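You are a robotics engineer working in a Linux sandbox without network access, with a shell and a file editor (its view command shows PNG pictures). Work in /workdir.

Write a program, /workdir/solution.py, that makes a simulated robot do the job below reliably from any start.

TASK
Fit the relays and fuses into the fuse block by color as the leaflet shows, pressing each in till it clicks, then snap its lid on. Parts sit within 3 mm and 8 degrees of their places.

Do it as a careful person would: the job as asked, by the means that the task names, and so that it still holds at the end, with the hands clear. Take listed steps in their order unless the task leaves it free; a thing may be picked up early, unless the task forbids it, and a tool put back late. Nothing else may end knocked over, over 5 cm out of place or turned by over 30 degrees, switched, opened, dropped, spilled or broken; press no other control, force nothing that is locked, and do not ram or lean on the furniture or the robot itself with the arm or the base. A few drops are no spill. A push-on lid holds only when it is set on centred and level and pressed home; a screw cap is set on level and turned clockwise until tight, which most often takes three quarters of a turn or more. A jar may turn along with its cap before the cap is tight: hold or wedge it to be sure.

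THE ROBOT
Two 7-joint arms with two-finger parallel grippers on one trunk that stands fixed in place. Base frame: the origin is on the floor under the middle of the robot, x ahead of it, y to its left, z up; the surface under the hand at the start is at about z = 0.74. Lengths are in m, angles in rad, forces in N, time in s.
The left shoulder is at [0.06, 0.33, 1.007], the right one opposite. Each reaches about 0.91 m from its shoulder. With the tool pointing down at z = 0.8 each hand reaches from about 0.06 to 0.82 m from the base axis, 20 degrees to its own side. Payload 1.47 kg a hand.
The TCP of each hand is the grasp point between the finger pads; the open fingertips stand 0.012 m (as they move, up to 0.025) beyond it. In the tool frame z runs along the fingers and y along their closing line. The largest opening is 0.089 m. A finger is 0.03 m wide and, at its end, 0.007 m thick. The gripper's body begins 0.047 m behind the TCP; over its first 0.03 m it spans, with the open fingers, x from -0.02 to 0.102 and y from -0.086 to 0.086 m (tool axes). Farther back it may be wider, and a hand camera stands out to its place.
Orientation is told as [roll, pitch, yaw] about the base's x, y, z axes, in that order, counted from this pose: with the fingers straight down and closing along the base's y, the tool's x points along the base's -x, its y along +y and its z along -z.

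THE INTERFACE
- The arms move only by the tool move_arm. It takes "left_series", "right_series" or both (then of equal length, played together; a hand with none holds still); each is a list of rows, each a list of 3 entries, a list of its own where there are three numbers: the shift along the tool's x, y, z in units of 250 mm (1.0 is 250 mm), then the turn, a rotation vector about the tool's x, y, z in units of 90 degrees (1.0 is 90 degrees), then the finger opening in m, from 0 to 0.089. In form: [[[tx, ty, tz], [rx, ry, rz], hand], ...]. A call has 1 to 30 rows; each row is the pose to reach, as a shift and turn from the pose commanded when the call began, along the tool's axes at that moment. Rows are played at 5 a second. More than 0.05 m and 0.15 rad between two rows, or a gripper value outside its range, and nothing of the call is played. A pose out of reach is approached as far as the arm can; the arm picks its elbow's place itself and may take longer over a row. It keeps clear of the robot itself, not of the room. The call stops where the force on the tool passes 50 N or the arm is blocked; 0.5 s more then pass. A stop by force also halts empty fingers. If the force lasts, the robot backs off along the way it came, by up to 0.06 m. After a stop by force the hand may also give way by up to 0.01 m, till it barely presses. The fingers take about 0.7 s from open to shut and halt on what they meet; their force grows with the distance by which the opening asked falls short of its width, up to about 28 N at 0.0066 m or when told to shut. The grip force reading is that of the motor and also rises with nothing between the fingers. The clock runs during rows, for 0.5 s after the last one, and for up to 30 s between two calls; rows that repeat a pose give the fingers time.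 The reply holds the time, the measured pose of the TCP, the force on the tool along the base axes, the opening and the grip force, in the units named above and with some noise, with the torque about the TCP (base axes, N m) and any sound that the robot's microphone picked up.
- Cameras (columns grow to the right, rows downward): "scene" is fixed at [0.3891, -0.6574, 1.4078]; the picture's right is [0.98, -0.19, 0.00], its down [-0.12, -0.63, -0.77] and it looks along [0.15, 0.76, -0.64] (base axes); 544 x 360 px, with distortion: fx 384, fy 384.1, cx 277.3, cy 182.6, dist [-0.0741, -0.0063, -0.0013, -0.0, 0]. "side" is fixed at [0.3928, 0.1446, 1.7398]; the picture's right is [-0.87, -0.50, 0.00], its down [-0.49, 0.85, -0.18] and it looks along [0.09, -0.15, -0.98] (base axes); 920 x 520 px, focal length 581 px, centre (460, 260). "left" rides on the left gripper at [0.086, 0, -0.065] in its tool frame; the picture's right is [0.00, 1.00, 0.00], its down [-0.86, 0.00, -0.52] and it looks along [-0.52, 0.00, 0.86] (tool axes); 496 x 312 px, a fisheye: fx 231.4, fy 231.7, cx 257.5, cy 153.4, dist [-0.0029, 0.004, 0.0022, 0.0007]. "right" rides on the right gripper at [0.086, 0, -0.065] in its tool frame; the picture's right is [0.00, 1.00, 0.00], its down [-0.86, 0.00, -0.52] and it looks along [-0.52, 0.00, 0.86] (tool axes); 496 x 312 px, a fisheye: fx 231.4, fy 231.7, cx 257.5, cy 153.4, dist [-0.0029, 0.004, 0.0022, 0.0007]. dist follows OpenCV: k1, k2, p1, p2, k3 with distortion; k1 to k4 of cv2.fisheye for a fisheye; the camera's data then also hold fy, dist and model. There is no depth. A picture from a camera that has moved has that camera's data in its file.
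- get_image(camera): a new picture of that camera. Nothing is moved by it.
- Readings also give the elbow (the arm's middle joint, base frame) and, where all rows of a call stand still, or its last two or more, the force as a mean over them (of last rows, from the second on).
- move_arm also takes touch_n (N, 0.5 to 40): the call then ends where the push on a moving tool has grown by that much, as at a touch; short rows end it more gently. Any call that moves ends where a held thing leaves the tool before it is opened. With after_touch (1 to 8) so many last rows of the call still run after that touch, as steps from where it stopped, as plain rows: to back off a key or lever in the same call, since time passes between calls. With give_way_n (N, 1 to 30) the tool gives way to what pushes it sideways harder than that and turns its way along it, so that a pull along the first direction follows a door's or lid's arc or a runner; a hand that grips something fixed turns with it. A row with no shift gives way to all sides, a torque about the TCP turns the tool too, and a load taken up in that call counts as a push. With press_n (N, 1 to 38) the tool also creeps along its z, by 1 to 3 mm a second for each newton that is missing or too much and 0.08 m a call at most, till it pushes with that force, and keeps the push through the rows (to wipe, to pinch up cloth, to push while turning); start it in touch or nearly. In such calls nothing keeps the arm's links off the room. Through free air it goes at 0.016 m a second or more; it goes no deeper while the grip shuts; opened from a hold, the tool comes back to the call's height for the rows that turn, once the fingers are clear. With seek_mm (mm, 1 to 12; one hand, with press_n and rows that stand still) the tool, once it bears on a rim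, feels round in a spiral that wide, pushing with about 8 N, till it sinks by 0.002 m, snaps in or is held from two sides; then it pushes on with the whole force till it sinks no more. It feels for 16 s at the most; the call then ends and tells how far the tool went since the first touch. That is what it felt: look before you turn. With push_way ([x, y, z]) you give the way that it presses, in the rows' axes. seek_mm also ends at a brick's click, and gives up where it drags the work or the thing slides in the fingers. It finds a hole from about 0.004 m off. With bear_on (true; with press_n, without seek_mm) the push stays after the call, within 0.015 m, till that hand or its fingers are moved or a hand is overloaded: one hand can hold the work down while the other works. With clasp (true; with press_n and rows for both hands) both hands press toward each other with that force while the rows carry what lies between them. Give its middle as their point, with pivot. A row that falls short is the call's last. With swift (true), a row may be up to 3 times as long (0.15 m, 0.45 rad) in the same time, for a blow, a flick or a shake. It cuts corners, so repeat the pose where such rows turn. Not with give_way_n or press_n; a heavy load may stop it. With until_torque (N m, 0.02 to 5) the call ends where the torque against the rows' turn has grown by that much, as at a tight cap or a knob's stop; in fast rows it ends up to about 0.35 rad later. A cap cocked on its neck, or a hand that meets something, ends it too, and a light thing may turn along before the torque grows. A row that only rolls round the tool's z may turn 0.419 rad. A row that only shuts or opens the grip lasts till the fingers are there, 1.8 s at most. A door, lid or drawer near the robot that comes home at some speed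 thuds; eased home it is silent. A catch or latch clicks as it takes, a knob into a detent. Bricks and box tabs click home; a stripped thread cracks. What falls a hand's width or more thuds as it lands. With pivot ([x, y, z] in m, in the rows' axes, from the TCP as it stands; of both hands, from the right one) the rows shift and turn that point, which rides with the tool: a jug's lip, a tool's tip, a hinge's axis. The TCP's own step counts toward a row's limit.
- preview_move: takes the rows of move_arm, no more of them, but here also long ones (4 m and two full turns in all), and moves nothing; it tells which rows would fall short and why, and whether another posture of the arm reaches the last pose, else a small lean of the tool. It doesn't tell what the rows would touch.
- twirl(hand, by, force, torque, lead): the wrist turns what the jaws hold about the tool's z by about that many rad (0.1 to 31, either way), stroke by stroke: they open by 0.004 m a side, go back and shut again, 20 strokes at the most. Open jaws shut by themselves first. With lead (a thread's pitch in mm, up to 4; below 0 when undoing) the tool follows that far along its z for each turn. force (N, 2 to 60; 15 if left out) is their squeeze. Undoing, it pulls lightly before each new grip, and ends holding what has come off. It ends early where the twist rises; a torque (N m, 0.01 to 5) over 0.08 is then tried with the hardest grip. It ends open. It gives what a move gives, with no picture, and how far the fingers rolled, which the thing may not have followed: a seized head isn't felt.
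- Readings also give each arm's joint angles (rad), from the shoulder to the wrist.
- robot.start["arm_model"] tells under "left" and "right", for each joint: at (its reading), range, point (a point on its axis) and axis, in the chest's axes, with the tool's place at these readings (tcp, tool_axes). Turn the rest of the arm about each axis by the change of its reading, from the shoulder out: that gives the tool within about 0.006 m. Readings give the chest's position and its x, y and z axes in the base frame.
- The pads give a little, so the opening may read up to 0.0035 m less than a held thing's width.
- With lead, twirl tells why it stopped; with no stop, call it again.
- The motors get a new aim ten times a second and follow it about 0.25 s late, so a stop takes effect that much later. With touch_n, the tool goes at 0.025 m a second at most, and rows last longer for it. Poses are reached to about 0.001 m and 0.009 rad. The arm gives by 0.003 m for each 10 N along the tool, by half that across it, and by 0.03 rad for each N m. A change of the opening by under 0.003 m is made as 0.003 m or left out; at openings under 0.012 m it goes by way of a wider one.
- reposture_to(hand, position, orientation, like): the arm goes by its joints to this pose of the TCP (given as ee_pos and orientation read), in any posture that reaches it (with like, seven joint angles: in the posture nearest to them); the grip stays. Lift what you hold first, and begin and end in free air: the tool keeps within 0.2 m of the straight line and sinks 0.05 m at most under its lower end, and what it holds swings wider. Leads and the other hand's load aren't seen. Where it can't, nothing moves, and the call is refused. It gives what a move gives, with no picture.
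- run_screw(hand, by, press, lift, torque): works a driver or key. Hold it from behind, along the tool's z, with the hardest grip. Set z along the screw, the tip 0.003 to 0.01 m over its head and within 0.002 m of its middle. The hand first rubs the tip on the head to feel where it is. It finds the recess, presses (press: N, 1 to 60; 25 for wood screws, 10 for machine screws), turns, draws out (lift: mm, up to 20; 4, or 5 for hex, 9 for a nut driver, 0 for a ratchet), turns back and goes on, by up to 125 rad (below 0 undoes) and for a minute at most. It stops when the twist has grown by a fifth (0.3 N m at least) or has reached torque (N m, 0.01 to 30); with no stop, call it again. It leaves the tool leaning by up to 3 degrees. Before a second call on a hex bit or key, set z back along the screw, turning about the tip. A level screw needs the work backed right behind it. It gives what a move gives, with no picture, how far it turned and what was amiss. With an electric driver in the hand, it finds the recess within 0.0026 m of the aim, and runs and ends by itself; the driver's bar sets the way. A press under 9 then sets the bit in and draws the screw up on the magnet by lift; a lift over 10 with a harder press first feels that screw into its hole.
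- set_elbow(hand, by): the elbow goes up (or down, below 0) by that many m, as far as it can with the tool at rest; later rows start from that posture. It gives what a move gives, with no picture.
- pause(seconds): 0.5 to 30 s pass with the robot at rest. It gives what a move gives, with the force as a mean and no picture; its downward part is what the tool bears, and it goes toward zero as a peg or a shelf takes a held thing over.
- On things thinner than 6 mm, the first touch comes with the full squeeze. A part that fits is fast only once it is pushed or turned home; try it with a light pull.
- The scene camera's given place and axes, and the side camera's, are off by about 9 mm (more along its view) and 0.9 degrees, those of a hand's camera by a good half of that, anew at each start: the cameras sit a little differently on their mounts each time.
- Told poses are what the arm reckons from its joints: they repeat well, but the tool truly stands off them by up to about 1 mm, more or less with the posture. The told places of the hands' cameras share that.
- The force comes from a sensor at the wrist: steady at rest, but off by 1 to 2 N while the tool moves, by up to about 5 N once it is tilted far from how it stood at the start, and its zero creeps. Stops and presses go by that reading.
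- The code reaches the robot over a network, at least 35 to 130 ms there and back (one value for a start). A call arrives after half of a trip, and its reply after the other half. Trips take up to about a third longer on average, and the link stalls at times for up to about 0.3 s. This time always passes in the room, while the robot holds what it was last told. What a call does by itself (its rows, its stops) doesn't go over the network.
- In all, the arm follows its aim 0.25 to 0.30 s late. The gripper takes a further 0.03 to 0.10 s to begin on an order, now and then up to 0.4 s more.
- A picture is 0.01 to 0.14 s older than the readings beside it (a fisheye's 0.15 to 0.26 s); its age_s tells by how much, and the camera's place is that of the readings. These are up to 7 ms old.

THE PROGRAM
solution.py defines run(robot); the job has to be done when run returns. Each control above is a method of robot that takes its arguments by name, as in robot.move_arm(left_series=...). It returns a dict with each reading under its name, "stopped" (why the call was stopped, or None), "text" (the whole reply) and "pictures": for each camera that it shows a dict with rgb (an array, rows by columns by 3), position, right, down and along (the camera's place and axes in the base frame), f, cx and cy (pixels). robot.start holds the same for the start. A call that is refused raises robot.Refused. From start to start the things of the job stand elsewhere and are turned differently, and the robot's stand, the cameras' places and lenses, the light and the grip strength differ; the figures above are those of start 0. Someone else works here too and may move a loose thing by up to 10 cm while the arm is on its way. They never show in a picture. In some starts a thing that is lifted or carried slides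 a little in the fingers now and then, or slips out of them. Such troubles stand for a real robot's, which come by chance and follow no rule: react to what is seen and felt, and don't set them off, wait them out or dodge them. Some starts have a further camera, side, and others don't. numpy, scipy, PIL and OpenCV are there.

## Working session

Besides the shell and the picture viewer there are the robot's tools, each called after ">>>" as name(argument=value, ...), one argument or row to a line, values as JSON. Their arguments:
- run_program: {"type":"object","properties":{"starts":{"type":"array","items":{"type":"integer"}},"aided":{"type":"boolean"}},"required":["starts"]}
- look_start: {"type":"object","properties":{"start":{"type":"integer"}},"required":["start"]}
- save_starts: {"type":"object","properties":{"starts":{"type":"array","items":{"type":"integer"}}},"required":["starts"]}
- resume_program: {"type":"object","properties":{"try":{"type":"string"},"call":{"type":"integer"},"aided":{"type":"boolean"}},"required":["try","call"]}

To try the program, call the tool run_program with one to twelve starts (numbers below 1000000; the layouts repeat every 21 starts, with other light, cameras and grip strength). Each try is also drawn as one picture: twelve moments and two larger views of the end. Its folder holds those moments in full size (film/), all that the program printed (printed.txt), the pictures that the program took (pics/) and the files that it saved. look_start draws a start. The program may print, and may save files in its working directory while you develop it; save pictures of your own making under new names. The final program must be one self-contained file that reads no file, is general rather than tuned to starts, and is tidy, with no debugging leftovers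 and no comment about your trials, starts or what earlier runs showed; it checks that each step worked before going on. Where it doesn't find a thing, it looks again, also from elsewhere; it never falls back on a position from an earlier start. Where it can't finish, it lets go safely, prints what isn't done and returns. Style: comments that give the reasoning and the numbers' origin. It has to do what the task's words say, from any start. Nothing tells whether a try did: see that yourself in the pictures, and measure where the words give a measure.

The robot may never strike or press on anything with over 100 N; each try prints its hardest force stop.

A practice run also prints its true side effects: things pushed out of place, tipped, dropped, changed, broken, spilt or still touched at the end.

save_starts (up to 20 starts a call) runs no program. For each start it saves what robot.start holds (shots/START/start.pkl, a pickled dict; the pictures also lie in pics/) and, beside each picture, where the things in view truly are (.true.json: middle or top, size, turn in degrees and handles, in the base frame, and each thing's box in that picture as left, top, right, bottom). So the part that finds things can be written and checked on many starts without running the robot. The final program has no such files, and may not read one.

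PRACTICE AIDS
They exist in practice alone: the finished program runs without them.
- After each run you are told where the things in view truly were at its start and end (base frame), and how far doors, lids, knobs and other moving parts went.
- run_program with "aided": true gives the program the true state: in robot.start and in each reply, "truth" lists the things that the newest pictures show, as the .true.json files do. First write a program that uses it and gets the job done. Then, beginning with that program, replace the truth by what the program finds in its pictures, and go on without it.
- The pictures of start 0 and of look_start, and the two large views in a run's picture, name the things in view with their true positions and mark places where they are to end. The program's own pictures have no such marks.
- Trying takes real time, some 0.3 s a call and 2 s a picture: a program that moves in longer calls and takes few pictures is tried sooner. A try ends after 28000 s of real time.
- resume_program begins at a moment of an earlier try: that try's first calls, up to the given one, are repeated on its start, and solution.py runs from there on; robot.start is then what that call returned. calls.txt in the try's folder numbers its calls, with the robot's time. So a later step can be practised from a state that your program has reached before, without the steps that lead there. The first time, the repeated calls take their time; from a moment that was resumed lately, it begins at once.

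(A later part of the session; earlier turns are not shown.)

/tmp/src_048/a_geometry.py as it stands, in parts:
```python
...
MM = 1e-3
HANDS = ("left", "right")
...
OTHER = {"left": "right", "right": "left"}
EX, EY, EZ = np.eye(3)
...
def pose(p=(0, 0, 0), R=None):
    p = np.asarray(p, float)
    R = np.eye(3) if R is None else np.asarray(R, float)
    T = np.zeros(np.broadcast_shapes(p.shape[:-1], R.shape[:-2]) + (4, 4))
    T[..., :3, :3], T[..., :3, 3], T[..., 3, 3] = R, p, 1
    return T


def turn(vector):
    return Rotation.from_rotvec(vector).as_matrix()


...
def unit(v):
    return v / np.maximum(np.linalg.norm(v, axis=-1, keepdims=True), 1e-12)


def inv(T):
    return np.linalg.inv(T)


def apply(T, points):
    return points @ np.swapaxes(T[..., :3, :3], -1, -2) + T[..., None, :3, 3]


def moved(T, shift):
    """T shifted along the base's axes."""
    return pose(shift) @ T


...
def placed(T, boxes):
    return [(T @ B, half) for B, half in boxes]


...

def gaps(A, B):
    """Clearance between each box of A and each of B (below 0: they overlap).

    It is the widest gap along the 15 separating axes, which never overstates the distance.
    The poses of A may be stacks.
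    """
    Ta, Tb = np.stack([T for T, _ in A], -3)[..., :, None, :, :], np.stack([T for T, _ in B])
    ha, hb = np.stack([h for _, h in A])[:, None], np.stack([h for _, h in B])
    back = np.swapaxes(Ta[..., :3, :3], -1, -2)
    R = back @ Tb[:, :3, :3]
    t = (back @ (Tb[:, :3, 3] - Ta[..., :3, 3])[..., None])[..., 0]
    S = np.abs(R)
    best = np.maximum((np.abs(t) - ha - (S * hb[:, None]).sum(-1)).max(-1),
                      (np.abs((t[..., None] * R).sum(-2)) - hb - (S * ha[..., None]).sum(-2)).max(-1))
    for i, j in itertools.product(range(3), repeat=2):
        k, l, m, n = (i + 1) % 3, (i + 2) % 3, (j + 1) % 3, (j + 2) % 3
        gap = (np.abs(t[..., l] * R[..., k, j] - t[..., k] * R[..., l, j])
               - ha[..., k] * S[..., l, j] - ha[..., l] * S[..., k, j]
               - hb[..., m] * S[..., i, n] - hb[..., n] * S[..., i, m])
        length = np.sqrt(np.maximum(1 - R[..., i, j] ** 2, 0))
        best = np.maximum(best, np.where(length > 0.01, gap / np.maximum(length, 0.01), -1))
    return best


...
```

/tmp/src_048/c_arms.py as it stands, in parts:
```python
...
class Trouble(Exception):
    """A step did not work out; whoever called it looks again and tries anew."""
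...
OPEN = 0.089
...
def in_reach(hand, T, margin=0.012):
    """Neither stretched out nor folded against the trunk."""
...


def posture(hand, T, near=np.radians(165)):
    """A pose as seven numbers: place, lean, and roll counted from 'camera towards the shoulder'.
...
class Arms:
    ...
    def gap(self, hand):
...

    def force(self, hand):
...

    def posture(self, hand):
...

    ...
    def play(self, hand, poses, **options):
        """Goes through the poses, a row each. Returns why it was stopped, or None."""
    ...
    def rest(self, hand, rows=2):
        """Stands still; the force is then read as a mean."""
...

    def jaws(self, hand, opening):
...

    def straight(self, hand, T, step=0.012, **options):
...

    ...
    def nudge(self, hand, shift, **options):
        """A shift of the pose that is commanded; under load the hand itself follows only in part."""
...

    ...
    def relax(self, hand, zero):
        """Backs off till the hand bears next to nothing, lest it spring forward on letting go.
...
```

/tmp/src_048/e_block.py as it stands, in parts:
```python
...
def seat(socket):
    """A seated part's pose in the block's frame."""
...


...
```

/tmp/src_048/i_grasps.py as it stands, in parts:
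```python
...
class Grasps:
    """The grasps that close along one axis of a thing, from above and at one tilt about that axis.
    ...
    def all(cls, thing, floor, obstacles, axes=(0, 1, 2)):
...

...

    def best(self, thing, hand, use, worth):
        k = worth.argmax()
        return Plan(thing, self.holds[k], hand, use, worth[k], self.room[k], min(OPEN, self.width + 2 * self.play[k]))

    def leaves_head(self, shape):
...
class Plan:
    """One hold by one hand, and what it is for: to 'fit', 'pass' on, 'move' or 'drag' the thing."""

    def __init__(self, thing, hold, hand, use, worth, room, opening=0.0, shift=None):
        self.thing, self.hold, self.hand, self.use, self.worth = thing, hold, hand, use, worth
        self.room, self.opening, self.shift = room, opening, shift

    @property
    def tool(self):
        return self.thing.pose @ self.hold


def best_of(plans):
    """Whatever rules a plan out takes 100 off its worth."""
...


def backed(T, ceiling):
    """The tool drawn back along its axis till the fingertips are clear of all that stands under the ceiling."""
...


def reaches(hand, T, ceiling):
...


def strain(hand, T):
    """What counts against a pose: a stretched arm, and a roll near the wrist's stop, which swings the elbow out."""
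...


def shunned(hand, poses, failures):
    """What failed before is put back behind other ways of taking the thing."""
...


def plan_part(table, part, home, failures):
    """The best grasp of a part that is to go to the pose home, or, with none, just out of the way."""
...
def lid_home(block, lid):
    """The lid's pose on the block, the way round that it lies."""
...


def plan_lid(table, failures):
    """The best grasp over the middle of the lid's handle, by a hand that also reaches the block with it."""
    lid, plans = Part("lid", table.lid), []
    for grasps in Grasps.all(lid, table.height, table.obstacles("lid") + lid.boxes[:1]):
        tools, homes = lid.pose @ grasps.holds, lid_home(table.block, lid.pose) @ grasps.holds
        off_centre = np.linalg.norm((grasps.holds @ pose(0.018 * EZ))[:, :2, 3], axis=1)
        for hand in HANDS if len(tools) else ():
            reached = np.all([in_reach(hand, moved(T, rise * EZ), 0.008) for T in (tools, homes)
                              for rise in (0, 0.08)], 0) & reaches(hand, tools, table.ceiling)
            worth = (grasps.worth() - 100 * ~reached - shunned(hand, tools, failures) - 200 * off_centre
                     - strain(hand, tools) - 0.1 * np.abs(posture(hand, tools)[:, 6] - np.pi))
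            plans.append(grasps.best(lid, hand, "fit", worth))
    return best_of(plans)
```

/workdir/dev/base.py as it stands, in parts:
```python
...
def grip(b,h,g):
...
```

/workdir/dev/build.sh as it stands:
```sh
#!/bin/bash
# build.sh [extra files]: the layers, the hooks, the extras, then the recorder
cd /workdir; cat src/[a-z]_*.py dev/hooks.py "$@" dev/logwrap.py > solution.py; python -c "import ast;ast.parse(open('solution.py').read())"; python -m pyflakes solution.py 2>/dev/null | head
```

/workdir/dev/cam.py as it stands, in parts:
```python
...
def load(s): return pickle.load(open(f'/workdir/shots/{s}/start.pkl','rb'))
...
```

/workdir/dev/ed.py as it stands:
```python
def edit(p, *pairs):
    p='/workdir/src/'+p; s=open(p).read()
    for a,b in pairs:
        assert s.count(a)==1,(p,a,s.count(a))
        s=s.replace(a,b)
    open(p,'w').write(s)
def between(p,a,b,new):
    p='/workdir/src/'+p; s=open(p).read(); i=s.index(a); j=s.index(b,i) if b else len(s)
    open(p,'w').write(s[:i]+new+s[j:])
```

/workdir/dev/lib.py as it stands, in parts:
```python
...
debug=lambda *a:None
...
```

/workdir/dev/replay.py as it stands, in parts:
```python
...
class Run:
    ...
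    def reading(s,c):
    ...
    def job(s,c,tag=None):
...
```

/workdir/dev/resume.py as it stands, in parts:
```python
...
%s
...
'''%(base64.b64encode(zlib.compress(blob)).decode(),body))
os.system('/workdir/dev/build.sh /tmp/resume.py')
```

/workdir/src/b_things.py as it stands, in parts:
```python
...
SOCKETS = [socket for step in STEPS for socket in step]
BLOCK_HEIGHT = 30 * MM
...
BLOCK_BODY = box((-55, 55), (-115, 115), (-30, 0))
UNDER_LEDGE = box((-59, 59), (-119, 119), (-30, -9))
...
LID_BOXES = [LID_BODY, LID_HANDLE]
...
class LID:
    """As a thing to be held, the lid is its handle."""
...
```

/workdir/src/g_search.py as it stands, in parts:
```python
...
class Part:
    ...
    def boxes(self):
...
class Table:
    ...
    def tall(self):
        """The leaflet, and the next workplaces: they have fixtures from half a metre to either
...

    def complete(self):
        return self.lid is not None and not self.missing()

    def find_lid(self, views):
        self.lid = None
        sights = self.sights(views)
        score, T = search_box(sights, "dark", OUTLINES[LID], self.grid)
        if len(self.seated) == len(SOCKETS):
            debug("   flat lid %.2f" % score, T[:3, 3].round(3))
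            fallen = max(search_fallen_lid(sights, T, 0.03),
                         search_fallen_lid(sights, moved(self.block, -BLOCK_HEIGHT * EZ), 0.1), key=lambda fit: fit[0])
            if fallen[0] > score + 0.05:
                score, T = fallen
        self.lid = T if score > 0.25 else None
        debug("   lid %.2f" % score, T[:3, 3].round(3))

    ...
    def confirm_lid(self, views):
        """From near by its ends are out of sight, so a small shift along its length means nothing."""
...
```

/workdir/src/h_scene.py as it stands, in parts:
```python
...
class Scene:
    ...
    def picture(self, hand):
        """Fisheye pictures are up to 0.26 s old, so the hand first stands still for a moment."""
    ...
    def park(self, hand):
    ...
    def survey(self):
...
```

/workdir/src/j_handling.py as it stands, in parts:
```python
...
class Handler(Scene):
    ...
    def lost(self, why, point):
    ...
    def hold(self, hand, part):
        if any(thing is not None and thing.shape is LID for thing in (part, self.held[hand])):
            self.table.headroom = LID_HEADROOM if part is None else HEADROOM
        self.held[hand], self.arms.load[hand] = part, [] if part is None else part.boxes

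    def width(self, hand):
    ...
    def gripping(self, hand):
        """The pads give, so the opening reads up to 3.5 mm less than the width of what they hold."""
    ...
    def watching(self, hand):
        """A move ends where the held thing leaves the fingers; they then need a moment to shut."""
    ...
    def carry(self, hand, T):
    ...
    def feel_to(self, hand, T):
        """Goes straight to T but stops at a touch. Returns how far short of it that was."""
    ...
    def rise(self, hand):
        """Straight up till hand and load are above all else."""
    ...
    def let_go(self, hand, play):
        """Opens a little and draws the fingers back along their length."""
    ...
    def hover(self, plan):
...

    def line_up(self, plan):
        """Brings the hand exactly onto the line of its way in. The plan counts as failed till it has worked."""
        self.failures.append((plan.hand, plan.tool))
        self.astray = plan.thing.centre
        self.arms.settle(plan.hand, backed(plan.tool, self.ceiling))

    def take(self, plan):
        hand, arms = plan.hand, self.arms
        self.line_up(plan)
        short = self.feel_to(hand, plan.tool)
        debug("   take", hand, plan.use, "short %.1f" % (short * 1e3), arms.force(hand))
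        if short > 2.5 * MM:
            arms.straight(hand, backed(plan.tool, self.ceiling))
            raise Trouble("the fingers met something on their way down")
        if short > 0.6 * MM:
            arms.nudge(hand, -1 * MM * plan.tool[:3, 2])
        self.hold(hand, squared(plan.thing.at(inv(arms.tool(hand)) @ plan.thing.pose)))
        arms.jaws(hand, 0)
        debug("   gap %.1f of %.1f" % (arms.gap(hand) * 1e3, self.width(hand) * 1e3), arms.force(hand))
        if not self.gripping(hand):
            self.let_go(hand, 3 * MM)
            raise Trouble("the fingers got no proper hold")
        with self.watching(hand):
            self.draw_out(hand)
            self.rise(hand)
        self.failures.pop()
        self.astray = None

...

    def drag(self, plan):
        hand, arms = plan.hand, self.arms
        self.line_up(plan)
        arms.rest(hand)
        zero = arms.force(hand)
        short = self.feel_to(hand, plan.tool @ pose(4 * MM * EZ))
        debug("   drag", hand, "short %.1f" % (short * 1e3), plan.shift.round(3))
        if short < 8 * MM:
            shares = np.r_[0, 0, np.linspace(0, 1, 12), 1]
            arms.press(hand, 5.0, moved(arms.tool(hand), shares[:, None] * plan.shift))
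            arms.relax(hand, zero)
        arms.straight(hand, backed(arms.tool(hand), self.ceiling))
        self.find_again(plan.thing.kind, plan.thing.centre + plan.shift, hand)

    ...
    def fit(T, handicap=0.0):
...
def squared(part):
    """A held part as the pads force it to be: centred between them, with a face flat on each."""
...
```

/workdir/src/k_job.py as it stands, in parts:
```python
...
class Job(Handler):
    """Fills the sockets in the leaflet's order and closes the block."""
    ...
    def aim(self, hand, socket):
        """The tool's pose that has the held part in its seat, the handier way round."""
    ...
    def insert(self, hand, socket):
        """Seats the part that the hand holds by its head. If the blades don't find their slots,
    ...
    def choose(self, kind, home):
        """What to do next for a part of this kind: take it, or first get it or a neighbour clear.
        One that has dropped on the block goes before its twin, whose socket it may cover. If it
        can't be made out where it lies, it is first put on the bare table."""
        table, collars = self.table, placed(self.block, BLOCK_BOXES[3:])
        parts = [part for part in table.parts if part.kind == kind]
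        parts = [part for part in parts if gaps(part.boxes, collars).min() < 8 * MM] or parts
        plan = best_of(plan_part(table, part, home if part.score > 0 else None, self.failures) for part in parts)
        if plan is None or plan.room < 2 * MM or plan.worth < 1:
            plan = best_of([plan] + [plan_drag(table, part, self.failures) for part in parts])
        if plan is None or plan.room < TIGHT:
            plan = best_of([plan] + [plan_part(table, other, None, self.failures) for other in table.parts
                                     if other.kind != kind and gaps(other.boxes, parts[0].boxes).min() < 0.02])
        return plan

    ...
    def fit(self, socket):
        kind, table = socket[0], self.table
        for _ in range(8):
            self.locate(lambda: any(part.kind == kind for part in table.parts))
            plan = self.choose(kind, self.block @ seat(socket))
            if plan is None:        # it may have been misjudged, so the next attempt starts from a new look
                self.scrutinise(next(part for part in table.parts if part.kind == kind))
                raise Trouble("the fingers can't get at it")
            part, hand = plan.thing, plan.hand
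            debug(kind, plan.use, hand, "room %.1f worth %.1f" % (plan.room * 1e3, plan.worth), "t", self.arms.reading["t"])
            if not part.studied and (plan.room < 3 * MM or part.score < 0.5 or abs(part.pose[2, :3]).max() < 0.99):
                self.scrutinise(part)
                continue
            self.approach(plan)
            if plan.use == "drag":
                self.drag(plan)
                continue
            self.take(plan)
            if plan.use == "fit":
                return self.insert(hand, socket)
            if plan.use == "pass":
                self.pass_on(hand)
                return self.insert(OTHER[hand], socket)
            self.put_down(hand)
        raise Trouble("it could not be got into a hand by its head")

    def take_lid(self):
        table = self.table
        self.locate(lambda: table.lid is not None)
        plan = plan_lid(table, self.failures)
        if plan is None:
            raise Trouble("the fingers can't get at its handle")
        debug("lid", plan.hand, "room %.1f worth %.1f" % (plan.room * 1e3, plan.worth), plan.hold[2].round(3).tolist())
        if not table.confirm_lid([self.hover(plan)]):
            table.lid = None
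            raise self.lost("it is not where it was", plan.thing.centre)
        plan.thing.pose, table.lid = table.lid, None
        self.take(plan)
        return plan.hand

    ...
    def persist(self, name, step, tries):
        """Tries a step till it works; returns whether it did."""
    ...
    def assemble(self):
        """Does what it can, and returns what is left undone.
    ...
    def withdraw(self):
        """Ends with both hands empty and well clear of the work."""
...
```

```bash
cd /workdir && cat > /tmp/e.py <<'E'
import sys; sys.path.insert(0,'/workdir/dev')
from ed import *
edit('a_geometry.py',
('''def gaps(A, B):
''','''def away_from(b, point):
    """The level direction in which a point lies off an upright box; zero for a point over it."""
    at, half = apply(inv(b[0]), point[None])[0, :2], b[1][:2]
    return b[0][:3, :2] @ unit(at - np.clip(at, -half, half))


def gaps(A, B):
'''))
between('j_handling.py','    def take(self, plan)','    def drag(','''    def grip(self, plan):
        hand, arms = plan.hand, self.arms
        self.line_up(plan)
        short = self.feel_to(hand, plan.tool)
        debug("   take", hand, plan.use, "short %.1f" % (short * 1e3), arms.force(hand))
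        if short > 2.5 * MM:
            arms.straight(hand, backed(plan.tool, self.ceiling))
            raise Trouble("the fingers met something on their way down")
        if short > 0.6 * MM:
            arms.nudge(hand, -1 * MM * plan.tool[:3, 2])
        self.hold(hand, squared(plan.thing.at(inv(arms.tool(hand)) @ plan.thing.pose)))
        arms.jaws(hand, 0)
        debug("   gap %.1f of %.1f" % (arms.gap(hand) * 1e3, self.width(hand) * 1e3), arms.force(hand))
        if not self.gripping(hand):
            self.let_go(hand, 3 * MM)
            raise Trouble("the fingers got no proper hold")

    def take(self, plan):
        self.grip(plan)
        with self.watching(plan.hand):
            self.draw_out(plan)
            self.rise(plan.hand)
        self.failures.pop()
        self.astray = None

    def draw_out(self, plan):
        """What lies against the block would catch under its ledge, so it is drawn away and lifted gently."""
        hand, arms, (body, nook) = plan.hand, self.arms, placed(self.block, [BLOCK_BODY, UNDER_LEDGE])
        away, zero = away_from(body, plan.thing.centre), arms.force(hand)
        if away.any() and gaps(placed(arms.tool(hand), arms.boxes(hand)), [nook]).min() < 3 * MM:
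            for _ in range(3):
                arms.straight(hand, moved(arms.tool(hand), 5 * MM * away), touch_n=10.0)
                debug("   drawn out", arms.force(hand), arms.reading["stopped"])
                if not arms.straight(hand, moved(arms.tool(hand), BLOCK_HEIGHT * EZ), touch_n=10.0):
                    break
                arms.relax(hand, zero)

    def shove(self, plan):
        """Slides the lid along the table by its handle. It is left to be looked for, with its neighbours."""
        self.grip(plan)
        self.arms.straight(plan.hand, moved(self.arms.tool(plan.hand), plan.shift + 1 * MM * EZ), touch_n=10.0)
        debug("   shoved", plan.shift.round(3), self.arms.force(plan.hand), self.arms.reading["stopped"])
        self.let_go(plan.hand, 5 * MM)

''')
edit('j_handling.py',
('''        if any(thing is not None and thing.shape is LID for thing in (part, self.held[hand])):
            self.table.headroom''','''        if self.table.full():       # from then on only the lid is handled
            self.table.headroom'''),
('''    def line_up(self, plan):
''','''    def approach_lid(self, plan):
        table = self.table
        if not table.confirm_lid([self.hover(plan)]):
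            table.lid = None
            raise self.lost("the lid is not where it was", plan.thing.centre)
        plan.thing.pose, table.lid = table.lid, None

    def line_up(self, plan):
'''))
edit('g_search.py',
('''    def complete(self):
''','''    def full(self):
        return len(self.seated) == len(SOCKETS)

    def complete(self):
'''),
('''        if len(self.seated) == len(SOCKETS):
''','''        if self.full():
'''))
edit('i_grasps.py',
("""to 'fit', 'pass' on, 'move' or 'drag' the thing.""","""to 'fit', 'pass' on, 'move', 'drag' or 'shove' the thing."""))
between('i_grasps.py','def plan_lid(',None,'''def plan_lid(table, failures, use="fit", shift=0 * EX):
    """The best grasp over the middle of the lid's handle, by a hand that also reaches the block with it.
    It has to do as well after a shift of the lid."""
    lid, plans = Part("lid", table.lid), []
    obstacles = table.obstacles("lid") + lid.boxes[:1] + placed(pose(-shift), table.tall())
    for grasps in Grasps.all(lid, table.height, obstacles):
        tools, homes = lid.pose @ grasps.holds, lid_home(table.block, lid.pose) @ grasps.holds
        off_centre = np.linalg.norm((grasps.holds @ pose(0.018 * EZ))[:, :2, 3], axis=1)
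        for hand in HANDS if len(tools) else ():
            places = np.array([tools, moved(tools, shift), homes])
            reached = (in_reach(hand, places, 0.008) & in_reach(hand, moved(places, 0.08 * EZ), 0.008)).all(0)
            reached &= reaches(hand, places[:2], table.ceiling).all(0)
            worth = (grasps.worth() - 100 * ~reached - shunned(hand, tools, failures) - 200 * off_centre
                     - strain(hand, tools) - 0.1 * np.abs(posture(hand, tools)[:, 6] - np.pi))
            plans.append(grasps.best(lid, hand, use, worth, shift))
    return best_of(plans)


def plan_shove(table, part, failures):
    """For a part that the lid hems in: the lid is slid back by up to a finger's width, if its way is clear."""
    if table.lid is None or gaps(part.boxes, placed(table.lid, LID_BOXES)).min() > 0.02:
        return None
    away = -away_from(placed(table.lid, LID_BOXES)[0], part.centre)
    for shift in (0.03 * away, 0.015 * away) if away.any() else ():
        if gaps(placed(moved(table.lid, shift), LID_BOXES), table.obstacles("lid")).min() > 3 * MM:
            plan = plan_lid(table, failures, "shove", shift)
            if plan is not None:
                return plan
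    return None
''')
edit('i_grasps.py',
('''    def best(self, thing, hand, use, worth):
        k = worth.argmax()
        return Plan(thing, self.holds[k], hand, use, worth[k], self.room[k], min(OPEN, self.width + 2 * self.play[k]))
''','''    def best(self, thing, hand, use, worth, shift=None):
        k = worth.argmax()
        opening = min(OPEN, self.width + 2 * self.play[k])
        return Plan(thing, self.holds[k], hand, use, worth[k], self.room[k], opening, shift)
'''))
edit('k_job.py',
('''            plan = best_of([plan] + [plan_part(table, other, None, self.failures) for other in table.parts
                                     if other.kind != kind and gaps(other.boxes, parts[0].boxes).min() < 0.02])
''','''            plan = best_of([plan, plan_shove(table, parts[0], self.failures)]
                           + [plan_part(table, other, None, self.failures) for other in table.parts
                              if other.kind != kind and gaps(other.boxes, parts[0].boxes).min() < 0.02])
'''),
('''            if not part.studied and (plan.room''','''            if plan.use == "shove":
                self.approach_lid(plan)
                self.shove(plan)
                continue
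            if not part.studied and (plan.room'''),
('''        if not table.confirm_lid([self.hover(plan)]):
            table.lid = None
            raise self.lost("it is not where it was", plan.thing.centre)
        plan.thing.pose, table.lid = table.lid, None
''','''        self.approach_lid(plan)
'''))
E
python /tmp/e.py; export OMP_NUM_THREADS=1 OPENBLAS_NUM_THREADS=1; cd dev; python - <<'E'
from replay import *
import re
for name,c,kind in (('051_start1004',313,'black'),('051_start1004',327,'black')):
    j=Run(name).job(c); t0=time.time(); p=j.choose(kind,j.block@seat(SOCKETS[2])); print(p and (p.use,p.hand,p.worth,p.room,p.shift,p.tool[:3,2]),time.time()-t0)
E
cd ..; python dev/resume.py 051_start1004; grep -n "hold(" src/*.py
```

```text
('shove', 'left', np.float64(4.428090561922855), np.float64(0.003958344786352614), array([ 0.015 ,  0.0012, -0.    ]), array([ 0.0209, -0.258 , -0.9659])) 3.8278892040252686
('shove', 'left', np.float64(4.428090561922855), np.float64(0.003958344786352614), array([ 0.015 ,  0.0012, -0.    ]), array([ 0.0209, -0.258 , -0.9659])) 3.808396577835083
[(97, 'recover'), (97, 'fit'), (117, 'measure'), (129, 'measure'), (129, 'insert'), (137, 'push'), (149, 'recover'), (149, 'fit'), (171, 'measure'), (182, 'measure'), (182, 'insert'), (191, 'push'), (204, 'recover'), (204, 'fit'), (246, 'measure'), (258, 'measure'), (265, 'recover'), (265, 'fit'), (306, 'recover'), (306, 'fit'), (313, 'recover'), (313, 'fit'), (320, 'recover'), (320, 'fit'), (327, 'recover'), (327, 'fit')]
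src/j_handling.py:23:    def hold(self, hand, part):
src/j_handling.py:38:            self.hold(hand, None)
src/j_handling.py:73:        self.hold(hand, None)
src/j_handling.py:120:        self.hold(hand, squared(plan.thing.at(inv(arms.tool(hand)) @ plan.thing.pose)))
src/j_handling.py:184:            self.hold(hand, seen)
src/j_handling.py:210:    def head_hold(self, giver):
src/j_handling.py:226:        hold = self.head_hold(giver)
src/j_handling.py:234:        T = part.pose @ self.head_hold(giver)
src/j_handling.py:241:        self.hold(taker, squared(part.at(inv(arms.tool(taker)) @ part.pose)))
src/j_handling.py:255:            self.hold(hand, None)
src/k_job.py:105:                self.hold(hand, self.held[hand].at(self.held[hand].pose @ QUARTER))
src/k_job.py:232:                self.hold(hand, None)
```

```bash
cd /workdir && python - <<'E'
import sys; sys.path.insert(0,'/workdir/dev')
from ed import *
edit('i_grasps.py',("for shift in (0.03 * away, 0.015 * away) if away.any() else ():","for shift in np.outer([0.03, 0.022, 0.015, 0.008], away) if away.any() else ():"))
E
cat > /tmp/body.py <<'E'
def go_on(job):
    ok = job.persist("black", lambda: job.fit(SOCKETS[2]), 5); job.withdraw(); print('RESULT', ok, job.table.lid[:3, 3], job.table.headroom)
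E
python dev/resume.py 051_start1004 306 /tmp/body.py
```

```text
state of call 306 fit
```

>>> resume_program(
  try="051_start1004",
  call=306,
  aided=true,
)

```text
start 1004: the program ran to its end; ended at 665 s after 108 calls; force stops 0; side effects: none; picture: runs/052_start1004/film.png
truly, at the start (base frame, m): red fuse middle [0.672, 0.135, 0.744], turned -62.0 degrees; yellow fuse middle [0.529, 0.117, 0.749], turned 101.0 degrees; blue fuse middle [0.713, 0.185, 0.762], turned 0.0 degrees; green fuse middle [0.553, 0.185, 0.762], turned 0.0 degrees; brown fuse middle [0.372, 0.08, 0.744], turned 11.0 degrees; orange fuse middle [0.608, 0.134, 0.744], turned -51.0 degrees; white fuse middle [0.773, 0.228, 0.744], turned 63.0 degrees; black relay middle [0.626, -0.171, 0.754], turned -153.0 degrees; grey relay middle [0.633, -0.287, 0.754], turned 179.0 degrees; black relay middle [0.375, -0.063, 0.754], turned 76.0 degrees; purple relay middle [0.718, -0.17, 0.748], turned 163.0 degrees; teal relay middle [0.561, -0.29, 0.748], turned -65.0 degrees; fuse block lid middle [0.694, -0.013, 0.767], turned -85.0 degrees; decoy wing middle [0.466, 0.55, 0.759], turned -180.0 degrees; spacer sleeve middle [0.503, -0.44, 0.751], turned -90.0 degrees
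truly, at the end (base frame, m): red fuse middle [0.672, 0.135, 0.744], turned -62.0 degrees; yellow fuse middle [0.529, 0.117, 0.749], turned 101.0 degrees; blue fuse middle [0.713, 0.185, 0.762], turned 0.0 degrees; green fuse middle [0.553, 0.185, 0.762], turned 0.0 degrees; brown fuse middle [0.372, 0.08, 0.744], turned 11.0 degrees; orange fuse middle [0.608, 0.134, 0.744], turned -51.0 degrees; white fuse middle [0.773, 0.228, 0.744], turned 63.0 degrees; black relay middle [0.565, -0.03, 0.777], turned -90.0 degrees; grey relay middle [0.565, 0.016, 0.777], turned -90.0 degrees; black relay middle [0.565, 0.062, 0.777], turned -90.0 degrees; purple relay middle [0.718, -0.17, 0.748], turned 163.0 degrees; teal relay middle [0.561, -0.29, 0.748], turned -65.0 degrees; fuse block lid middle [0.723, -0.011, 0.767], turned -86.0 degrees; decoy wing middle [0.466, 0.55, 0.759], turned -180.0 degrees; spacer sleeve middle [0.503, -0.44, 0.751], turned -90.0 degrees; main gear middle [0.503, -0.515, 0.744], turned -90.0 degrees
 108 RESULT True [ 0.72350804 -0.0108248   0.7395892 ] 0.058
```

```bash
cd /workdir && grep -v 'press \|~truth\|measure\|taker' runs/052_start1004/debug.txt | cut -c1-200 | head -40
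```

```text
   2 black shove left room 4.0 worth 4.4 t 499.4
   6    confirm lid 0.63 [ 5.8 -0.7]
  13    take left shove short 0.9 [ 0.2 -0.4 -0.2]
  15    gap 11.9 of 12.0 [ 0.1 -0.1 -0.4]
  16    shoved [ 0.022  0.002 -0.   ] [ 0.1 -0.6 -0.2] None
  28    lid 0.79 [ 0.724 -0.011  0.74 ]
  28    confirm black 0.76 0.74 [-0.   0.1]
  28 black move right room 6.8 worth 5.3 t 544.6
  31    confirm black 0.76 0.90 [-0.6  0.3]
  38    take right move short 1.0 [-0.3  1.4 -0.1]
  40    gap 36.8 of 37.0 [-0.3  1.3 -0.1]
  46    down 0.2 [-0.1 -0.1  0.7]
  50    refit black [('0.85', [-0.0, 1.0, -0.0], [0.0, 1.0, 0.0])]
  56    refit black [('0.78', [1.0, 1.0, -0.0], [0.0, 1.0, 0.0]), ('0.78', [1.0, 1.0, -0.0], [0.0, 1.0, 0.0])]
  56 black pass left room 7.0 worth 8.1 t 586.3
  60    confirm black 0.78 1.14 [-0.2  0.2]
  67    take left pass short 1.2 [ 0.1 -0.6 -0.5]
  69    gap 28.1 of 28.0 [ 0.3 -0.4 -0.5]
  81    gap 28.1 of 28.0 [-0.6 -0.2 -0.6] [ 0.3  0.  -0.2]
  99    heard: snap
 108 RESULT True [ 0.72350804 -0.0108248   0.7395892 ] 0.058
```

```bash
cd /workdir && cat > /tmp/exp3.py <<'E'
def run(robot):
    job = Job(robot); job.survey(); rng = np.random.default_rng(int(abs(robot.start["left_ee_pos"][0]) * 1e6))
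    plain, count = job.insert, [0]
    drops = set(rng.choice(5, 1).tolist() + (5 + rng.choice(9, 2, replace=False)).tolist())
    def insert(hand, socket):
        count[0] += 1
        if count[0] - 1 not in drops: return plain(hand, socket)
        job.park(OTHER[hand])
        T = moved(job.aim(hand, socket), 0.05 * EZ + rng.choice([0.1, 0.5, 1]) * rng.uniform([-0.05, -0.03, 0], [0.015, 0.03, 0]))
        job.carry(hand, T @ pose(R=turn(rng.normal() * 0.1 * EY)))
        job.arms.jaws(hand, 0.06); job.hold(hand, None); job.arms.rest(hand, 5); job.rise(hand)
        job.picture(hand); print('DROPPED', socket[0], [((np.array(t['centre']) - job.block[:3, 3]).round(3), t['tilt']) for t in job._truth if socket[0] in t['name']])
        raise job.lost('dropped', job.arms.tool(hand)[:3, 3])
    job.insert = insert
    u = job.assemble()
    job.withdraw()
    print('RESULT', u, job.arms.reading['t'])
E
dev/build.sh /tmp/exp3.py
```

```text
(no output)
```

>>> run_program(
  starts=[1016,1017,1018,1019,1020,1025,1035,1034],
  aided=true,
)

```text
start 1016: the program ran to its end; ended at 1561 s after 978 calls; force stops 0; side effects: none; picture: runs/053_start1016/film.png
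truly, at the start (base frame, m): red fuse middle [0.683, 0.085, 0.762], turned 0.0 degrees; yellow fuse middle [0.568, 0.193, 0.744], turned 123.0 degrees; blue fuse middle [0.797, 0.157, 0.744], turned 4.0 degrees; green fuse middle [0.451, 0.044, 0.744], turned -47.0 degrees; brown fuse middle [0.409, 0.144, 0.744], turned 16.0 degrees; orange fuse middle [0.634, 0.161, 0.744], turned 143.0 degrees; white fuse middle [0.732, 0.157, 0.744], turned 152.0 degrees; black relay middle [0.717, -0.263, 0.754], turned 0.0 degrees; grey relay middle [0.59, -0.262, 0.758], turned -102.0 degrees; black relay middle [0.414, -0.139, 0.754], turned 117.0 degrees; purple relay middle [0.783, -0.254, 0.748], turned -20.0 degrees; teal relay middle [0.66, -0.288, 0.748], turned -23.0 degrees; fuse block lid middle [0.738, -0.101, 0.767], turned -91.0 degrees; decoy wing middle [0.516, 0.45, 0.759], turned -180.0 degrees
truly, at the end (base frame, m): red fuse middle [0.561, -0.036, 0.776], turned 90.0 degrees; yellow fuse middle [0.561, -0.064, 0.775], turned -90.0 degrees; blue fuse middle [0.561, -0.092, 0.775], turned 90.0 degrees; green fuse middle [0.561, -0.12, 0.775], turned 90.0 degrees; brown fuse middle [0.561, -0.148, 0.775], turned -90.0 degrees; orange fuse middle [0.561, -0.176, 0.775], turned 90.0 degrees; white fuse middle [0.561, -0.204, 0.775], turned 90.0 degrees; black relay middle [0.615, -0.13, 0.777], turned 90.0 degrees; grey relay middle [0.615, -0.084, 0.777], turned -90.0 degrees; black relay middle [0.615, -0.038, 0.777], turned -90.0 degrees; purple relay middle [0.615, -0.172, 0.777], turned 90.0 degrees; teal relay middle [0.615, -0.208, 0.777], turned -90.0 degrees; fuse block lid middle [0.59, -0.12, 0.791], turned -90.0 degrees; decoy wing middle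 [0.516, 0.45, 0.759], turned -180.0 degrees; spacer sleeve middle [0.553, -0.54, 0.751], turned -90.0 degrees; main gear middle [0.553, -0.615, 0.744], turned -90.0 degrees
 348 TROUBLE teal part dropped 
 637 TROUBLE yellow part dropped 
 869 TROUBLE brown part dropped 
 978 RESULT [] 1560.5

start 1017: the program ran to its end; ended at 1636 s after 1060 calls; force stops 0; side effects: none; picture: runs/053_start1017/film.png
truly, at the start (base frame, m): red fuse middle [0.597, 0.256, 0.744], turned 33.0 degrees; yellow fuse middle [0.372, 0.059, 0.744], turned -145.0 degrees; blue fuse middle [0.731, 0.14, 0.744], turned -117.0 degrees; green fuse middle [0.498, 0.121, 0.744], turned -114.0 degrees; brown fuse middle [0.405, 0.236, 0.744], turned -106.0 degrees; orange fuse middle [0.598, 0.119, 0.744], turned -72.0 degrees; white fuse middle [0.673, 0.185, 0.762], turned 0.0 degrees; black relay middle [0.614, -0.137, 0.754], turned 90.0 degrees; grey relay middle [0.565, -0.164, 0.754], turned -147.0 degrees; black relay middle [0.43, -0.013, 0.754], turned 96.0 degrees; purple relay middle [0.734, -0.17, 0.748], turned -12.0 degrees; teal relay middle [0.66, -0.308, 0.748], turned -24.0 degrees; fuse block lid middle [0.7, -0.02, 0.767], turned -90.0 degrees; decoy wing middle [0.466, 0.55, 0.759], turned 180.0 degrees
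truly, at the end (base frame, m): red fuse middle [0.511, 0.064, 0.775], turned 90.0 degrees; yellow fuse middle [0.511, 0.036, 0.775], turned 90.0 degrees; blue fuse middle [0.511, 0.008, 0.775], turned 90.0 degrees; green fuse middle [0.511, -0.02, 0.775], turned 90.0 degrees; brown fuse middle [0.511, -0.048, 0.775], turned 90.0 degrees; orange fuse middle [0.511, -0.076, 0.775], turned -90.0 degrees; white fuse middle [0.511, -0.104, 0.775], turned 90.0 degrees; black relay middle [0.565, 0.062, 0.777], turned -90.0 degrees; grey relay middle [0.565, 0.016, 0.777], turned -90.0 degrees; black relay middle [0.565, -0.03, 0.777], turned 90.0 degrees; purple relay middle [0.565, -0.072, 0.777], turned -90.0 degrees; teal relay middle [0.565, -0.108, 0.777], turned -90.0 degrees; fuse block lid middle [0.54, -0.02, 0.791], turned -90.0 degrees; decoy wing middle [0.466, 0.55, 0.759], turned 180.0 degrees; spacer sleeve middle [0.503, -0.44, 0.751], turned -90.0 degrees; main gear middle [0.503, -0.515, 0.744], turned -90.0 degrees
 201 TROUBLE black part dropped 
 911 TROUBLE brown part dropped 
 957 TROUBLE brown part dropped 
1060 RESULT [] 1635.8

start 1018: the program ran to its end; ended at 1841 s after 1144 calls; force stops 0; side effects: none; picture: runs/053_start1018/film.png
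truly, at the start (base frame, m): red fuse middle [0.633, 0.285, 0.762], turned 0.0 degrees; yellow fuse middle [0.574, 0.355, 0.744], turned -129.0 degrees; blue fuse middle [0.749, 0.33, 0.744], turned -104.0 degrees; green fuse middle [0.477, 0.226, 0.744], turned -127.0 degrees; brown fuse middle [0.46, 0.327, 0.744], turned -165.0 degrees; orange fuse middle [0.593, 0.285, 0.762], turned 0.0 degrees; white fuse middle [0.707, 0.329, 0.744], turned -125.0 degrees; black relay middle [0.656, -0.059, 0.754], turned -135.0 degrees; grey relay middle [0.451, -0.003, 0.754], turned -153.0 degrees; black relay middle [0.371, 0.015, 0.754], turned 153.0 degrees; purple relay middle [0.825, -0.18, 0.748], turned 148.0 degrees; teal relay middle [0.639, -0.178, 0.748], turned 55.0 degrees; fuse block lid middle [0.691, 0.1, 0.767], turned -90.0 degrees; spacer sleeve middle [0.503, -0.34, 0.751], turned -90.0 degrees
truly, at the end (base frame, m): red fuse middle [0.511, 0.164, 0.775], turned -90.0 degrees; yellow fuse middle [0.511, 0.136, 0.776], turned 90.0 degrees; blue fuse middle [0.511, 0.108, 0.775], turned -90.0 degrees; green fuse middle [0.511, 0.08, 0.775], turned -90.0 degrees; brown fuse middle [0.511, 0.052, 0.775], turned 90.0 degrees; orange fuse middle [0.511, 0.024, 0.775], turned 90.0 degrees; white fuse middle [0.511, -0.004, 0.775], turned 90.0 degrees; black relay middle [0.565, 0.07, 0.777], turned -90.0 degrees; grey relay middle [0.565, 0.116, 0.777], turned -90.0 degrees; black relay middle [0.565, 0.162, 0.777], turned 90.0 degrees; purple relay middle [0.565, 0.028, 0.777], turned -90.0 degrees; fuse block lid middle [0.54, 0.08, 0.791], turned -90.0 degrees; main gear middle [0.503, -0.415, 0.744], turned -90.0 degrees; spacer sleeve middle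 [0.503, -0.34, 0.751], turned -90.0 degrees; steel drag washer middle [0.58, -0.407, 0.761], turned -90.0 degrees; decoy wing middle [0.466, 0.65, 0.759], turned -180.0 degrees
 113 TROUBLE grey part it slipped out of the right hand 
 300 TROUBLE black part dropped 
 675 TROUBLE blue part dropped 
1038 TROUBLE brown part the left hand was stopped on its way: stopped in row 18 (left hand): the held thing le
1144 RESULT [] 1841.1

start 1019: the program ran to its end; ended at 1542 s after 965 calls; force stops 0; side effects: none; picture: runs/053_start1019/film.png
truly, at the start (base frame, m): red fuse middle [0.683, 0.185, 0.762], turned 0.0 degrees; yellow fuse middle [0.449, 0.09, 0.744], turned -125.0 degrees; blue fuse middle [0.724, 0.122, 0.744], turned 38.0 degrees; green fuse middle [0.603, 0.185, 0.762], turned 0.0 degrees; brown fuse middle [0.464, -0.012, 0.744], turned 29.0 degrees; orange fuse middle [0.623, 0.143, 0.744], turned 175.0 degrees; white fuse middle [0.659, 0.128, 0.744], turned 1.0 degrees; black relay middle [0.695, -0.281, 0.754], turned -58.0 degrees; grey relay middle [0.47, -0.12, 0.754], turned 145.0 degrees; black relay middle [0.421, -0.274, 0.754], turned -144.0 degrees; purple relay middle [0.688, -0.369, 0.748], turned 89.0 degrees; teal relay middle [0.622, -0.321, 0.748], turned -14.0 degrees; fuse block lid middle [0.728, -0.053, 0.767], turned -93.0 degrees; decoy wing middle [0.516, 0.55, 0.759], turned 180.0 degrees
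truly, at the end (base frame, m): red fuse middle [0.561, 0.064, 0.775], turned 90.0 degrees; yellow fuse middle [0.561, 0.036, 0.775], turned 90.0 degrees; blue fuse middle [0.561, 0.008, 0.775], turned 90.0 degrees; green fuse middle [0.561, -0.02, 0.775], turned -90.0 degrees; brown fuse middle [0.561, -0.048, 0.775], turned -90.0 degrees; orange fuse middle [0.561, -0.076, 0.775], turned 90.0 degrees; white fuse middle [0.561, -0.104, 0.775], turned 90.0 degrees; black relay middle [0.615, 0.062, 0.777], turned -90.0 degrees; grey relay middle [0.615, 0.016, 0.777], turned -90.0 degrees; black relay middle [0.615, -0.03, 0.777], turned 90.0 degrees; purple relay middle [0.615, -0.072, 0.777], turned -90.0 degrees; teal relay middle [0.615, -0.108, 0.777], turned -90.0 degrees; fuse block lid middle [0.59, -0.02, 0.791], turned -90.0 degrees; decoy wing middle [0.516, 0.55, 0.759], turned 180.0 degrees; spacer sleeve middle [0.553, -0.44, 0.751], turned -90.0 degrees; main gear middle [0.553, -0.515, 0.744], turned -90.0 degrees
 154 TROUBLE black part the black one is not where it was 
 305 TROUBLE teal part dropped 
 465 TROUBLE green part dropped 
 546 TROUBLE green part dropped 
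 965 RESULT [] 1541.5

start 1020: the program ran to its end; ended at 2075 s after 1284 calls; force stops 0; side effects: none; picture: runs/053_start1020/film.png
truly, at the start (base frame, m): red fuse middle [0.7, 0.073, 0.744], turned 69.0 degrees; yellow fuse middle [0.531, 0.22, 0.744], turned -120.0 degrees; blue fuse middle [0.83, 0.184, 0.744], turned 141.0 degrees; green fuse middle [0.603, 0.135, 0.762], turned 0.0 degrees; brown fuse middle [0.43, 0.063, 0.744], turned 60.0 degrees; orange fuse middle [0.639, 0.068, 0.744], turned 90.0 degrees; white fuse middle [0.737, 0.207, 0.744], turned 127.0 degrees; black relay middle [0.602, -0.364, 0.754], turned 70.0 degrees; grey relay middle [0.431, -0.183, 0.754], turned -112.0 degrees; black relay middle [0.373, -0.197, 0.754], turned -4.0 degrees; purple relay middle [0.8, -0.247, 0.748], turned 60.0 degrees; teal relay middle [0.65, -0.209, 0.748], turned -175.0 degrees; fuse block lid middle [0.75, -0.081, 0.767], turned -89.0 degrees; decoy wing middle [0.516, 0.5, 0.759], turned 180.0 degrees; decoy battery middle [0.763, 0.421, 0.757], turned 0.0 degrees
truly, at the end (base frame, m): red fuse middle [0.561, 0.014, 0.775], turned 90.0 degrees; yellow fuse middle [0.561, -0.014, 0.775], turned 90.0 degrees; blue fuse middle [0.561, -0.042, 0.776], turned 90.0 degrees; green fuse middle [0.561, -0.07, 0.775], turned 90.0 degrees; brown fuse middle [0.561, -0.098, 0.776], turned 90.0 degrees; orange fuse middle [0.561, -0.126, 0.776], turned -90.0 degrees; white fuse middle [0.561, -0.154, 0.776], turned 90.0 degrees; black relay middle [0.615, -0.08, 0.777], turned -90.0 degrees; black relay middle [0.615, 0.012, 0.777], turned -90.0 degrees; purple relay middle [0.615, -0.122, 0.777], turned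 -90.0 degrees; teal relay middle [0.615, -0.158, 0.777], turned -90.0 degrees; fuse block lid middle [0.59, -0.07, 0.791], turned -90.0 degrees; decoy wing middle [0.516, 0.5, 0.759], turned 180.0 degrees; spacer sleeve middle [0.553, -0.49, 0.751], turned -90.0 degrees; main gear middle [0.553, -0.565, 0.744], turned -90.0 degrees; carbon drag washer middle [0.63, -0.493, 0.761], turned -90.0 degrees
 109 TROUBLE grey part the grey one is not where it was 
 155 TROUBLE grey part dropped 
 182 TROUBLE grey part it slipped out of the left hand 
1223 TROUBLE lid it slipped out of the right hand 
1284 RESULT [] 2075.4

start 1025: the program ran to its end; ended at 1787 s after 1133 calls; force stops 0; side effects: none; picture: runs/053_start1025/film.png
truly, at the start (base frame, m): red fuse middle [0.672, 0.135, 0.744], turned -62.0 degrees; yellow fuse middle [0.529, 0.117, 0.749], turned 101.0 degrees; blue fuse middle [0.713, 0.185, 0.762], turned 0.0 degrees; green fuse middle [0.553, 0.185, 0.762], turned 0.0 degrees; brown fuse middle [0.372, 0.08, 0.744], turned 11.0 degrees; orange fuse middle [0.608, 0.134, 0.744], turned -51.0 degrees; white fuse middle [0.773, 0.228, 0.744], turned 63.0 degrees; black relay middle [0.626, -0.171, 0.754], turned -153.0 degrees; grey relay middle [0.633, -0.287, 0.754], turned 179.0 degrees; black relay middle [0.375, -0.063, 0.754], turned 76.0 degrees; purple relay middle [0.718, -0.17, 0.748], turned 163.0 degrees; teal relay middle [0.561, -0.29, 0.748], turned -65.0 degrees; fuse block lid middle [0.694, -0.013, 0.767], turned -85.0 degrees; decoy wing middle [0.466, 0.55, 0.759], turned -180.0 degrees; spacer sleeve middle [0.503, -0.44, 0.751], turned -90.0 degrees; decoy battery middle [0.713, 0.471, 0.757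], turned 0.0 degrees
truly, at the end (base frame, m): red fuse middle [0.511, 0.064, 0.775], turned -90.0 degrees; yellow fuse middle [0.511, 0.036, 0.775], turned -90.0 degrees; blue fuse middle [0.511, 0.008, 0.775], turned 90.0 degrees; green fuse middle [0.511, -0.02, 0.775], turned 90.0 degrees; brown fuse middle [0.511, -0.048, 0.775], turned 90.0 degrees; orange fuse middle [0.511, -0.076, 0.775], turned 90.0 degrees; white fuse middle [0.511, -0.104, 0.775], turned 90.0 degrees; black relay middle [0.565, -0.03, 0.777], turned 90.0 degrees; grey relay middle [0.565, 0.016, 0.777], turned 90.0 degrees; black relay middle [0.565, 0.062, 0.777], turned -90.0 degrees; purple relay middle [0.565, -0.072, 0.777], turned -90.0 degrees; teal relay middle [0.565, -0.108, 0.777], turned -90.0 degrees; fuse block lid middle [0.54, -0.02, 0.791], turned -90.0 degrees; decoy wing middle [0.466, 0.55, 0.759], turned -180.0 degrees; spacer sleeve middle [0.503, -0.44, 0.751], turned -90.0 degrees; main gear middle [0.503, -0.515, 0.744], turned -90.0 degrees
 137 TROUBLE grey part dropped 
 677 TROUBLE red part dropped 
 795 TROUBLE white part dropped 
1078 TROUBLE lid the lid is not where it was 
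1133 RESULT [] 1786.6

start 1035: the program ran to its end; ended at 1649 s after 1016 calls; force stops 0; side effects: none; picture: runs/053_start1035/film.png
truly, at the start (base frame, m): red fuse middle [0.633, 0.185, 0.762], turned 0.0 degrees; yellow fuse middle [0.558, 0.251, 0.744], turned 90.0 degrees; blue fuse middle [0.73, 0.138, 0.744], turned -51.0 degrees; green fuse middle [0.46, -0.002, 0.744], turned 42.0 degrees; brown fuse middle [0.384, 0.18, 0.744], turned 103.0 degrees; orange fuse middle [0.609, 0.129, 0.744], turned 89.0 degrees; white fuse middle [0.696, 0.256, 0.744], turned 67.0 degrees; black relay middle [0.597, -0.282, 0.754], turned -115.0 degrees; grey relay middle [0.535, -0.225, 0.764], turned 0.0 degrees; black relay middle [0.532, -0.322, 0.754], turned 159.0 degrees; purple relay middle [0.685, -0.295, 0.748], turned 179.0 degrees; teal relay middle [0.619, -0.075, 0.748], turned -78.0 degrees; fuse block lid middle [0.7, -0.02, 0.767], turned -90.0 degrees; carbon drag washer middle [0.58, -0.443, 0.761], turned -90.0 degrees; knurled handle nut middle [0.658, -0.435, 0.746], turned -90.0 degrees; spacer sleeve middle [0.503, -0.44, 0.751], turned -90.0 degrees
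truly, at the end (base frame, m): red fuse middle [0.511, 0.064, 0.775], turned 90.0 degrees; yellow fuse middle [0.511, 0.036, 0.775], turned 90.0 degrees; blue fuse middle [0.511, 0.008, 0.775], turned 90.0 degrees; green fuse middle [0.511, -0.02, 0.775], turned 90.0 degrees; brown fuse middle [0.511, -0.048, 0.775], turned 90.0 degrees; orange fuse middle [0.511, -0.076, 0.776], turned 90.0 degrees; white fuse middle [0.511, -0.104, 0.775], turned 90.0 degrees; black relay middle [0.565, -0.03, 0.777], turned 90.0 degrees; grey relay middle [0.565, 0.016, 0.777], turned -90.0 degrees; black relay middle [0.565, 0.062, 0.777], turned -90.0 degrees; purple relay middle [0.565, -0.072, 0.777], turned -90.0 degrees; teal relay middle [0.565, -0.108, 0.777], turned -90.0 degrees; fuse block lid middle [0.54, -0.02, 0.791], turned -90.0 degrees; decoy wing middle [0.466, 0.55, 0.759], turned -180.0 degrees; spacer sleeve middle [0.503, -0.44, 0.751], turned -90.0 degrees; main gear middle [0.503, -0.515, 0.744], turned -90.0 degrees
 139 TROUBLE black part the black one is not where it was 
 236 TROUBLE black part dropped 
 641 TROUBLE yellow part dropped 
 801 TROUBLE white part dropped 
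1016 RESULT [] 1649.0

start 1034: the program ran to its end; ended at 1899 s after 1193 calls; force stops 0; side effects: none; picture: runs/053_start1034/film.png
truly, at the start (base frame, m): red fuse middle [0.683, 0.201, 0.744], turned 137.0 degrees; yellow fuse middle [0.404, 0.099, 0.744], turned 85.0 degrees; blue fuse middle [0.756, 0.093, 0.744], turned -132.0 degrees; green fuse middle [0.447, -0.04, 0.744], turned 35.0 degrees; brown fuse middle [0.409, 0.169, 0.744], turned 162.0 degrees; orange fuse middle [0.546, 0.21, 0.744], turned 88.0 degrees; white fuse middle [0.788, 0.18, 0.744], turned 93.0 degrees; black relay middle [0.651, -0.275, 0.764], turned 0.0 degrees; grey relay middle [0.535, -0.275, 0.764], turned 0.0 degrees; black relay middle [0.396, -0.11, 0.754], turned 23.0 degrees; purple relay middle [0.739, -0.222, 0.748], turned 54.0 degrees; teal relay middle [0.599, -0.222, 0.748], turned 49.0 degrees; fuse block lid middle [0.669, -0.063, 0.767], turned -90.0 degrees; spacer sleeve middle [0.503, -0.49, 0.751], turned -90.0 degrees; carbon drag washer middle [0.58, -0.493, 0.761], turned -90.0 degrees; decoy wing middle [0.466, 0.5, 0.759], turned -180.0 degrees
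truly, at the end (base frame, m): red fuse middle [0.511, 0.014, 0.775], turned 90.0 degrees; yellow fuse middle [0.511, -0.014, 0.775], turned 90.0 degrees; blue fuse middle [0.511, -0.042, 0.775], turned -90.0 degrees; green fuse middle [0.511, -0.07, 0.776], turned 90.0 degrees; brown fuse middle [0.511, -0.098, 0.775], turned -90.0 degrees; white fuse middle [0.511, -0.154, 0.775], turned 90.0 degrees; black relay middle [0.565, -0.08, 0.777], turned 90.0 degrees; grey relay middle [0.565, -0.034, 0.777], turned 90.0 degrees; black relay middle [0.565, 0.012, 0.777], turned -90.0 degrees; purple relay middle [0.565, -0.122, 0.777], turned -90.0 degrees; teal relay middle [0.565, -0.158, 0.777], turned 90.0 degrees; fuse block lid middle [0.54, -0.07, 0.791], turned -90.0 degrees; decoy wing middle [0.466, 0.5, 0.759], turned -180.0 degrees; spacer sleeve middle [0.503, -0.49, 0.751], turned -90.0 degrees; main gear middle [0.503, -0.565, 0.744], turned -90.0 degrees; carbon drag washer middle [0.58, -0.493, 0.761], turned -90.0 degrees
 152 TROUBLE black part dropped 
 469 TROUBLE purple part dropped 
 639 TROUBLE blue part the left hand was stopped on its way: stopped in row 12 (left hand): the held thing lef
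1135 TROUBLE lid it slipped out of the right hand 
1193 RESULT [] 1899.3
```

```bash
cd /workdir; grep -H 'CRASH\|drawn out\|shove\|on block\|tumbled' runs/053_*/debug.txt | cut -c1-200; export OMP_NUM_THREADS=1 OPENBLAS_NUM_THREADS=1; python - <<'E'
import pickle
for s,k in ((1018,'teal'),(1020,'grey'),(1034,'orange')):
    L=pickle.load(open(f'/workdir/runs/053_start{s}/log.pkl','rb'))
    last=[(i,t['centre'],t['tilt']) for i,(n,a,r) in enumerate(L) if isinstance(r,dict) and n=='get_image' for t in r.get('truth',[]) if k in t['name']][-1]
    print(s,k,len(L),last)
E
df -h /workdir | tail -1
```

```text
runs/053_start1017/debug.txt: 225    drawn out [ 0.2 -0.7 -0.2] None
runs/053_start1017/debug.txt: 289 black shove right room 4.0 worth 4.4 t 472.8
runs/053_start1017/debug.txt: 300    take right shove short 0.9 [ 0.3 -0.6 -0.4]
runs/053_start1017/debug.txt: 303    shoved [ 0.015 -0.    -0.   ] [ 0.1 -0.8 -0.1] None
runs/053_start1017/debug.txt: 542    drawn out [ 0.3  0.3 -0.5] None
runs/053_start1017/debug.txt: 810    drawn out [ 0.3  0.5 -0.6] None
runs/053_start1020/debug.txt: 946    drawn out [-0.2  0.2 -0.4] None
runs/053_start1025/debug.txt: 165    drawn out [ 0.  -0.1  0.2] None
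runs/053_start1025/debug.txt: 554    drawn out [-0.5 -0.5  0.5] None
runs/053_start1034/debug.txt: 229    on block 0.61 [ 0.596 -0.012  0.791]
runs/053_start1034/debug.txt: 229    tumbled 0.39 [ 0.599 -0.015  0.789] [-0.86  0.13  0.5 ]
runs/053_start1035/debug.txt: 357    drawn out [-0.4 -0.1  0.4] None
runs/053_start1035/debug.txt: 490    drawn out [-0.7  0.4 -0.6] None
1018 teal 1145 (1128, [0.565, -0.008, 0.777], 0)
1020 grey 1285 (1267, [0.615, -0.034, 0.777], 0)
1034 orange 1194 (1176, [0.511, -0.126, 0.775], 1)
/dev/vda        252G  9.2G   72G  12% /
```

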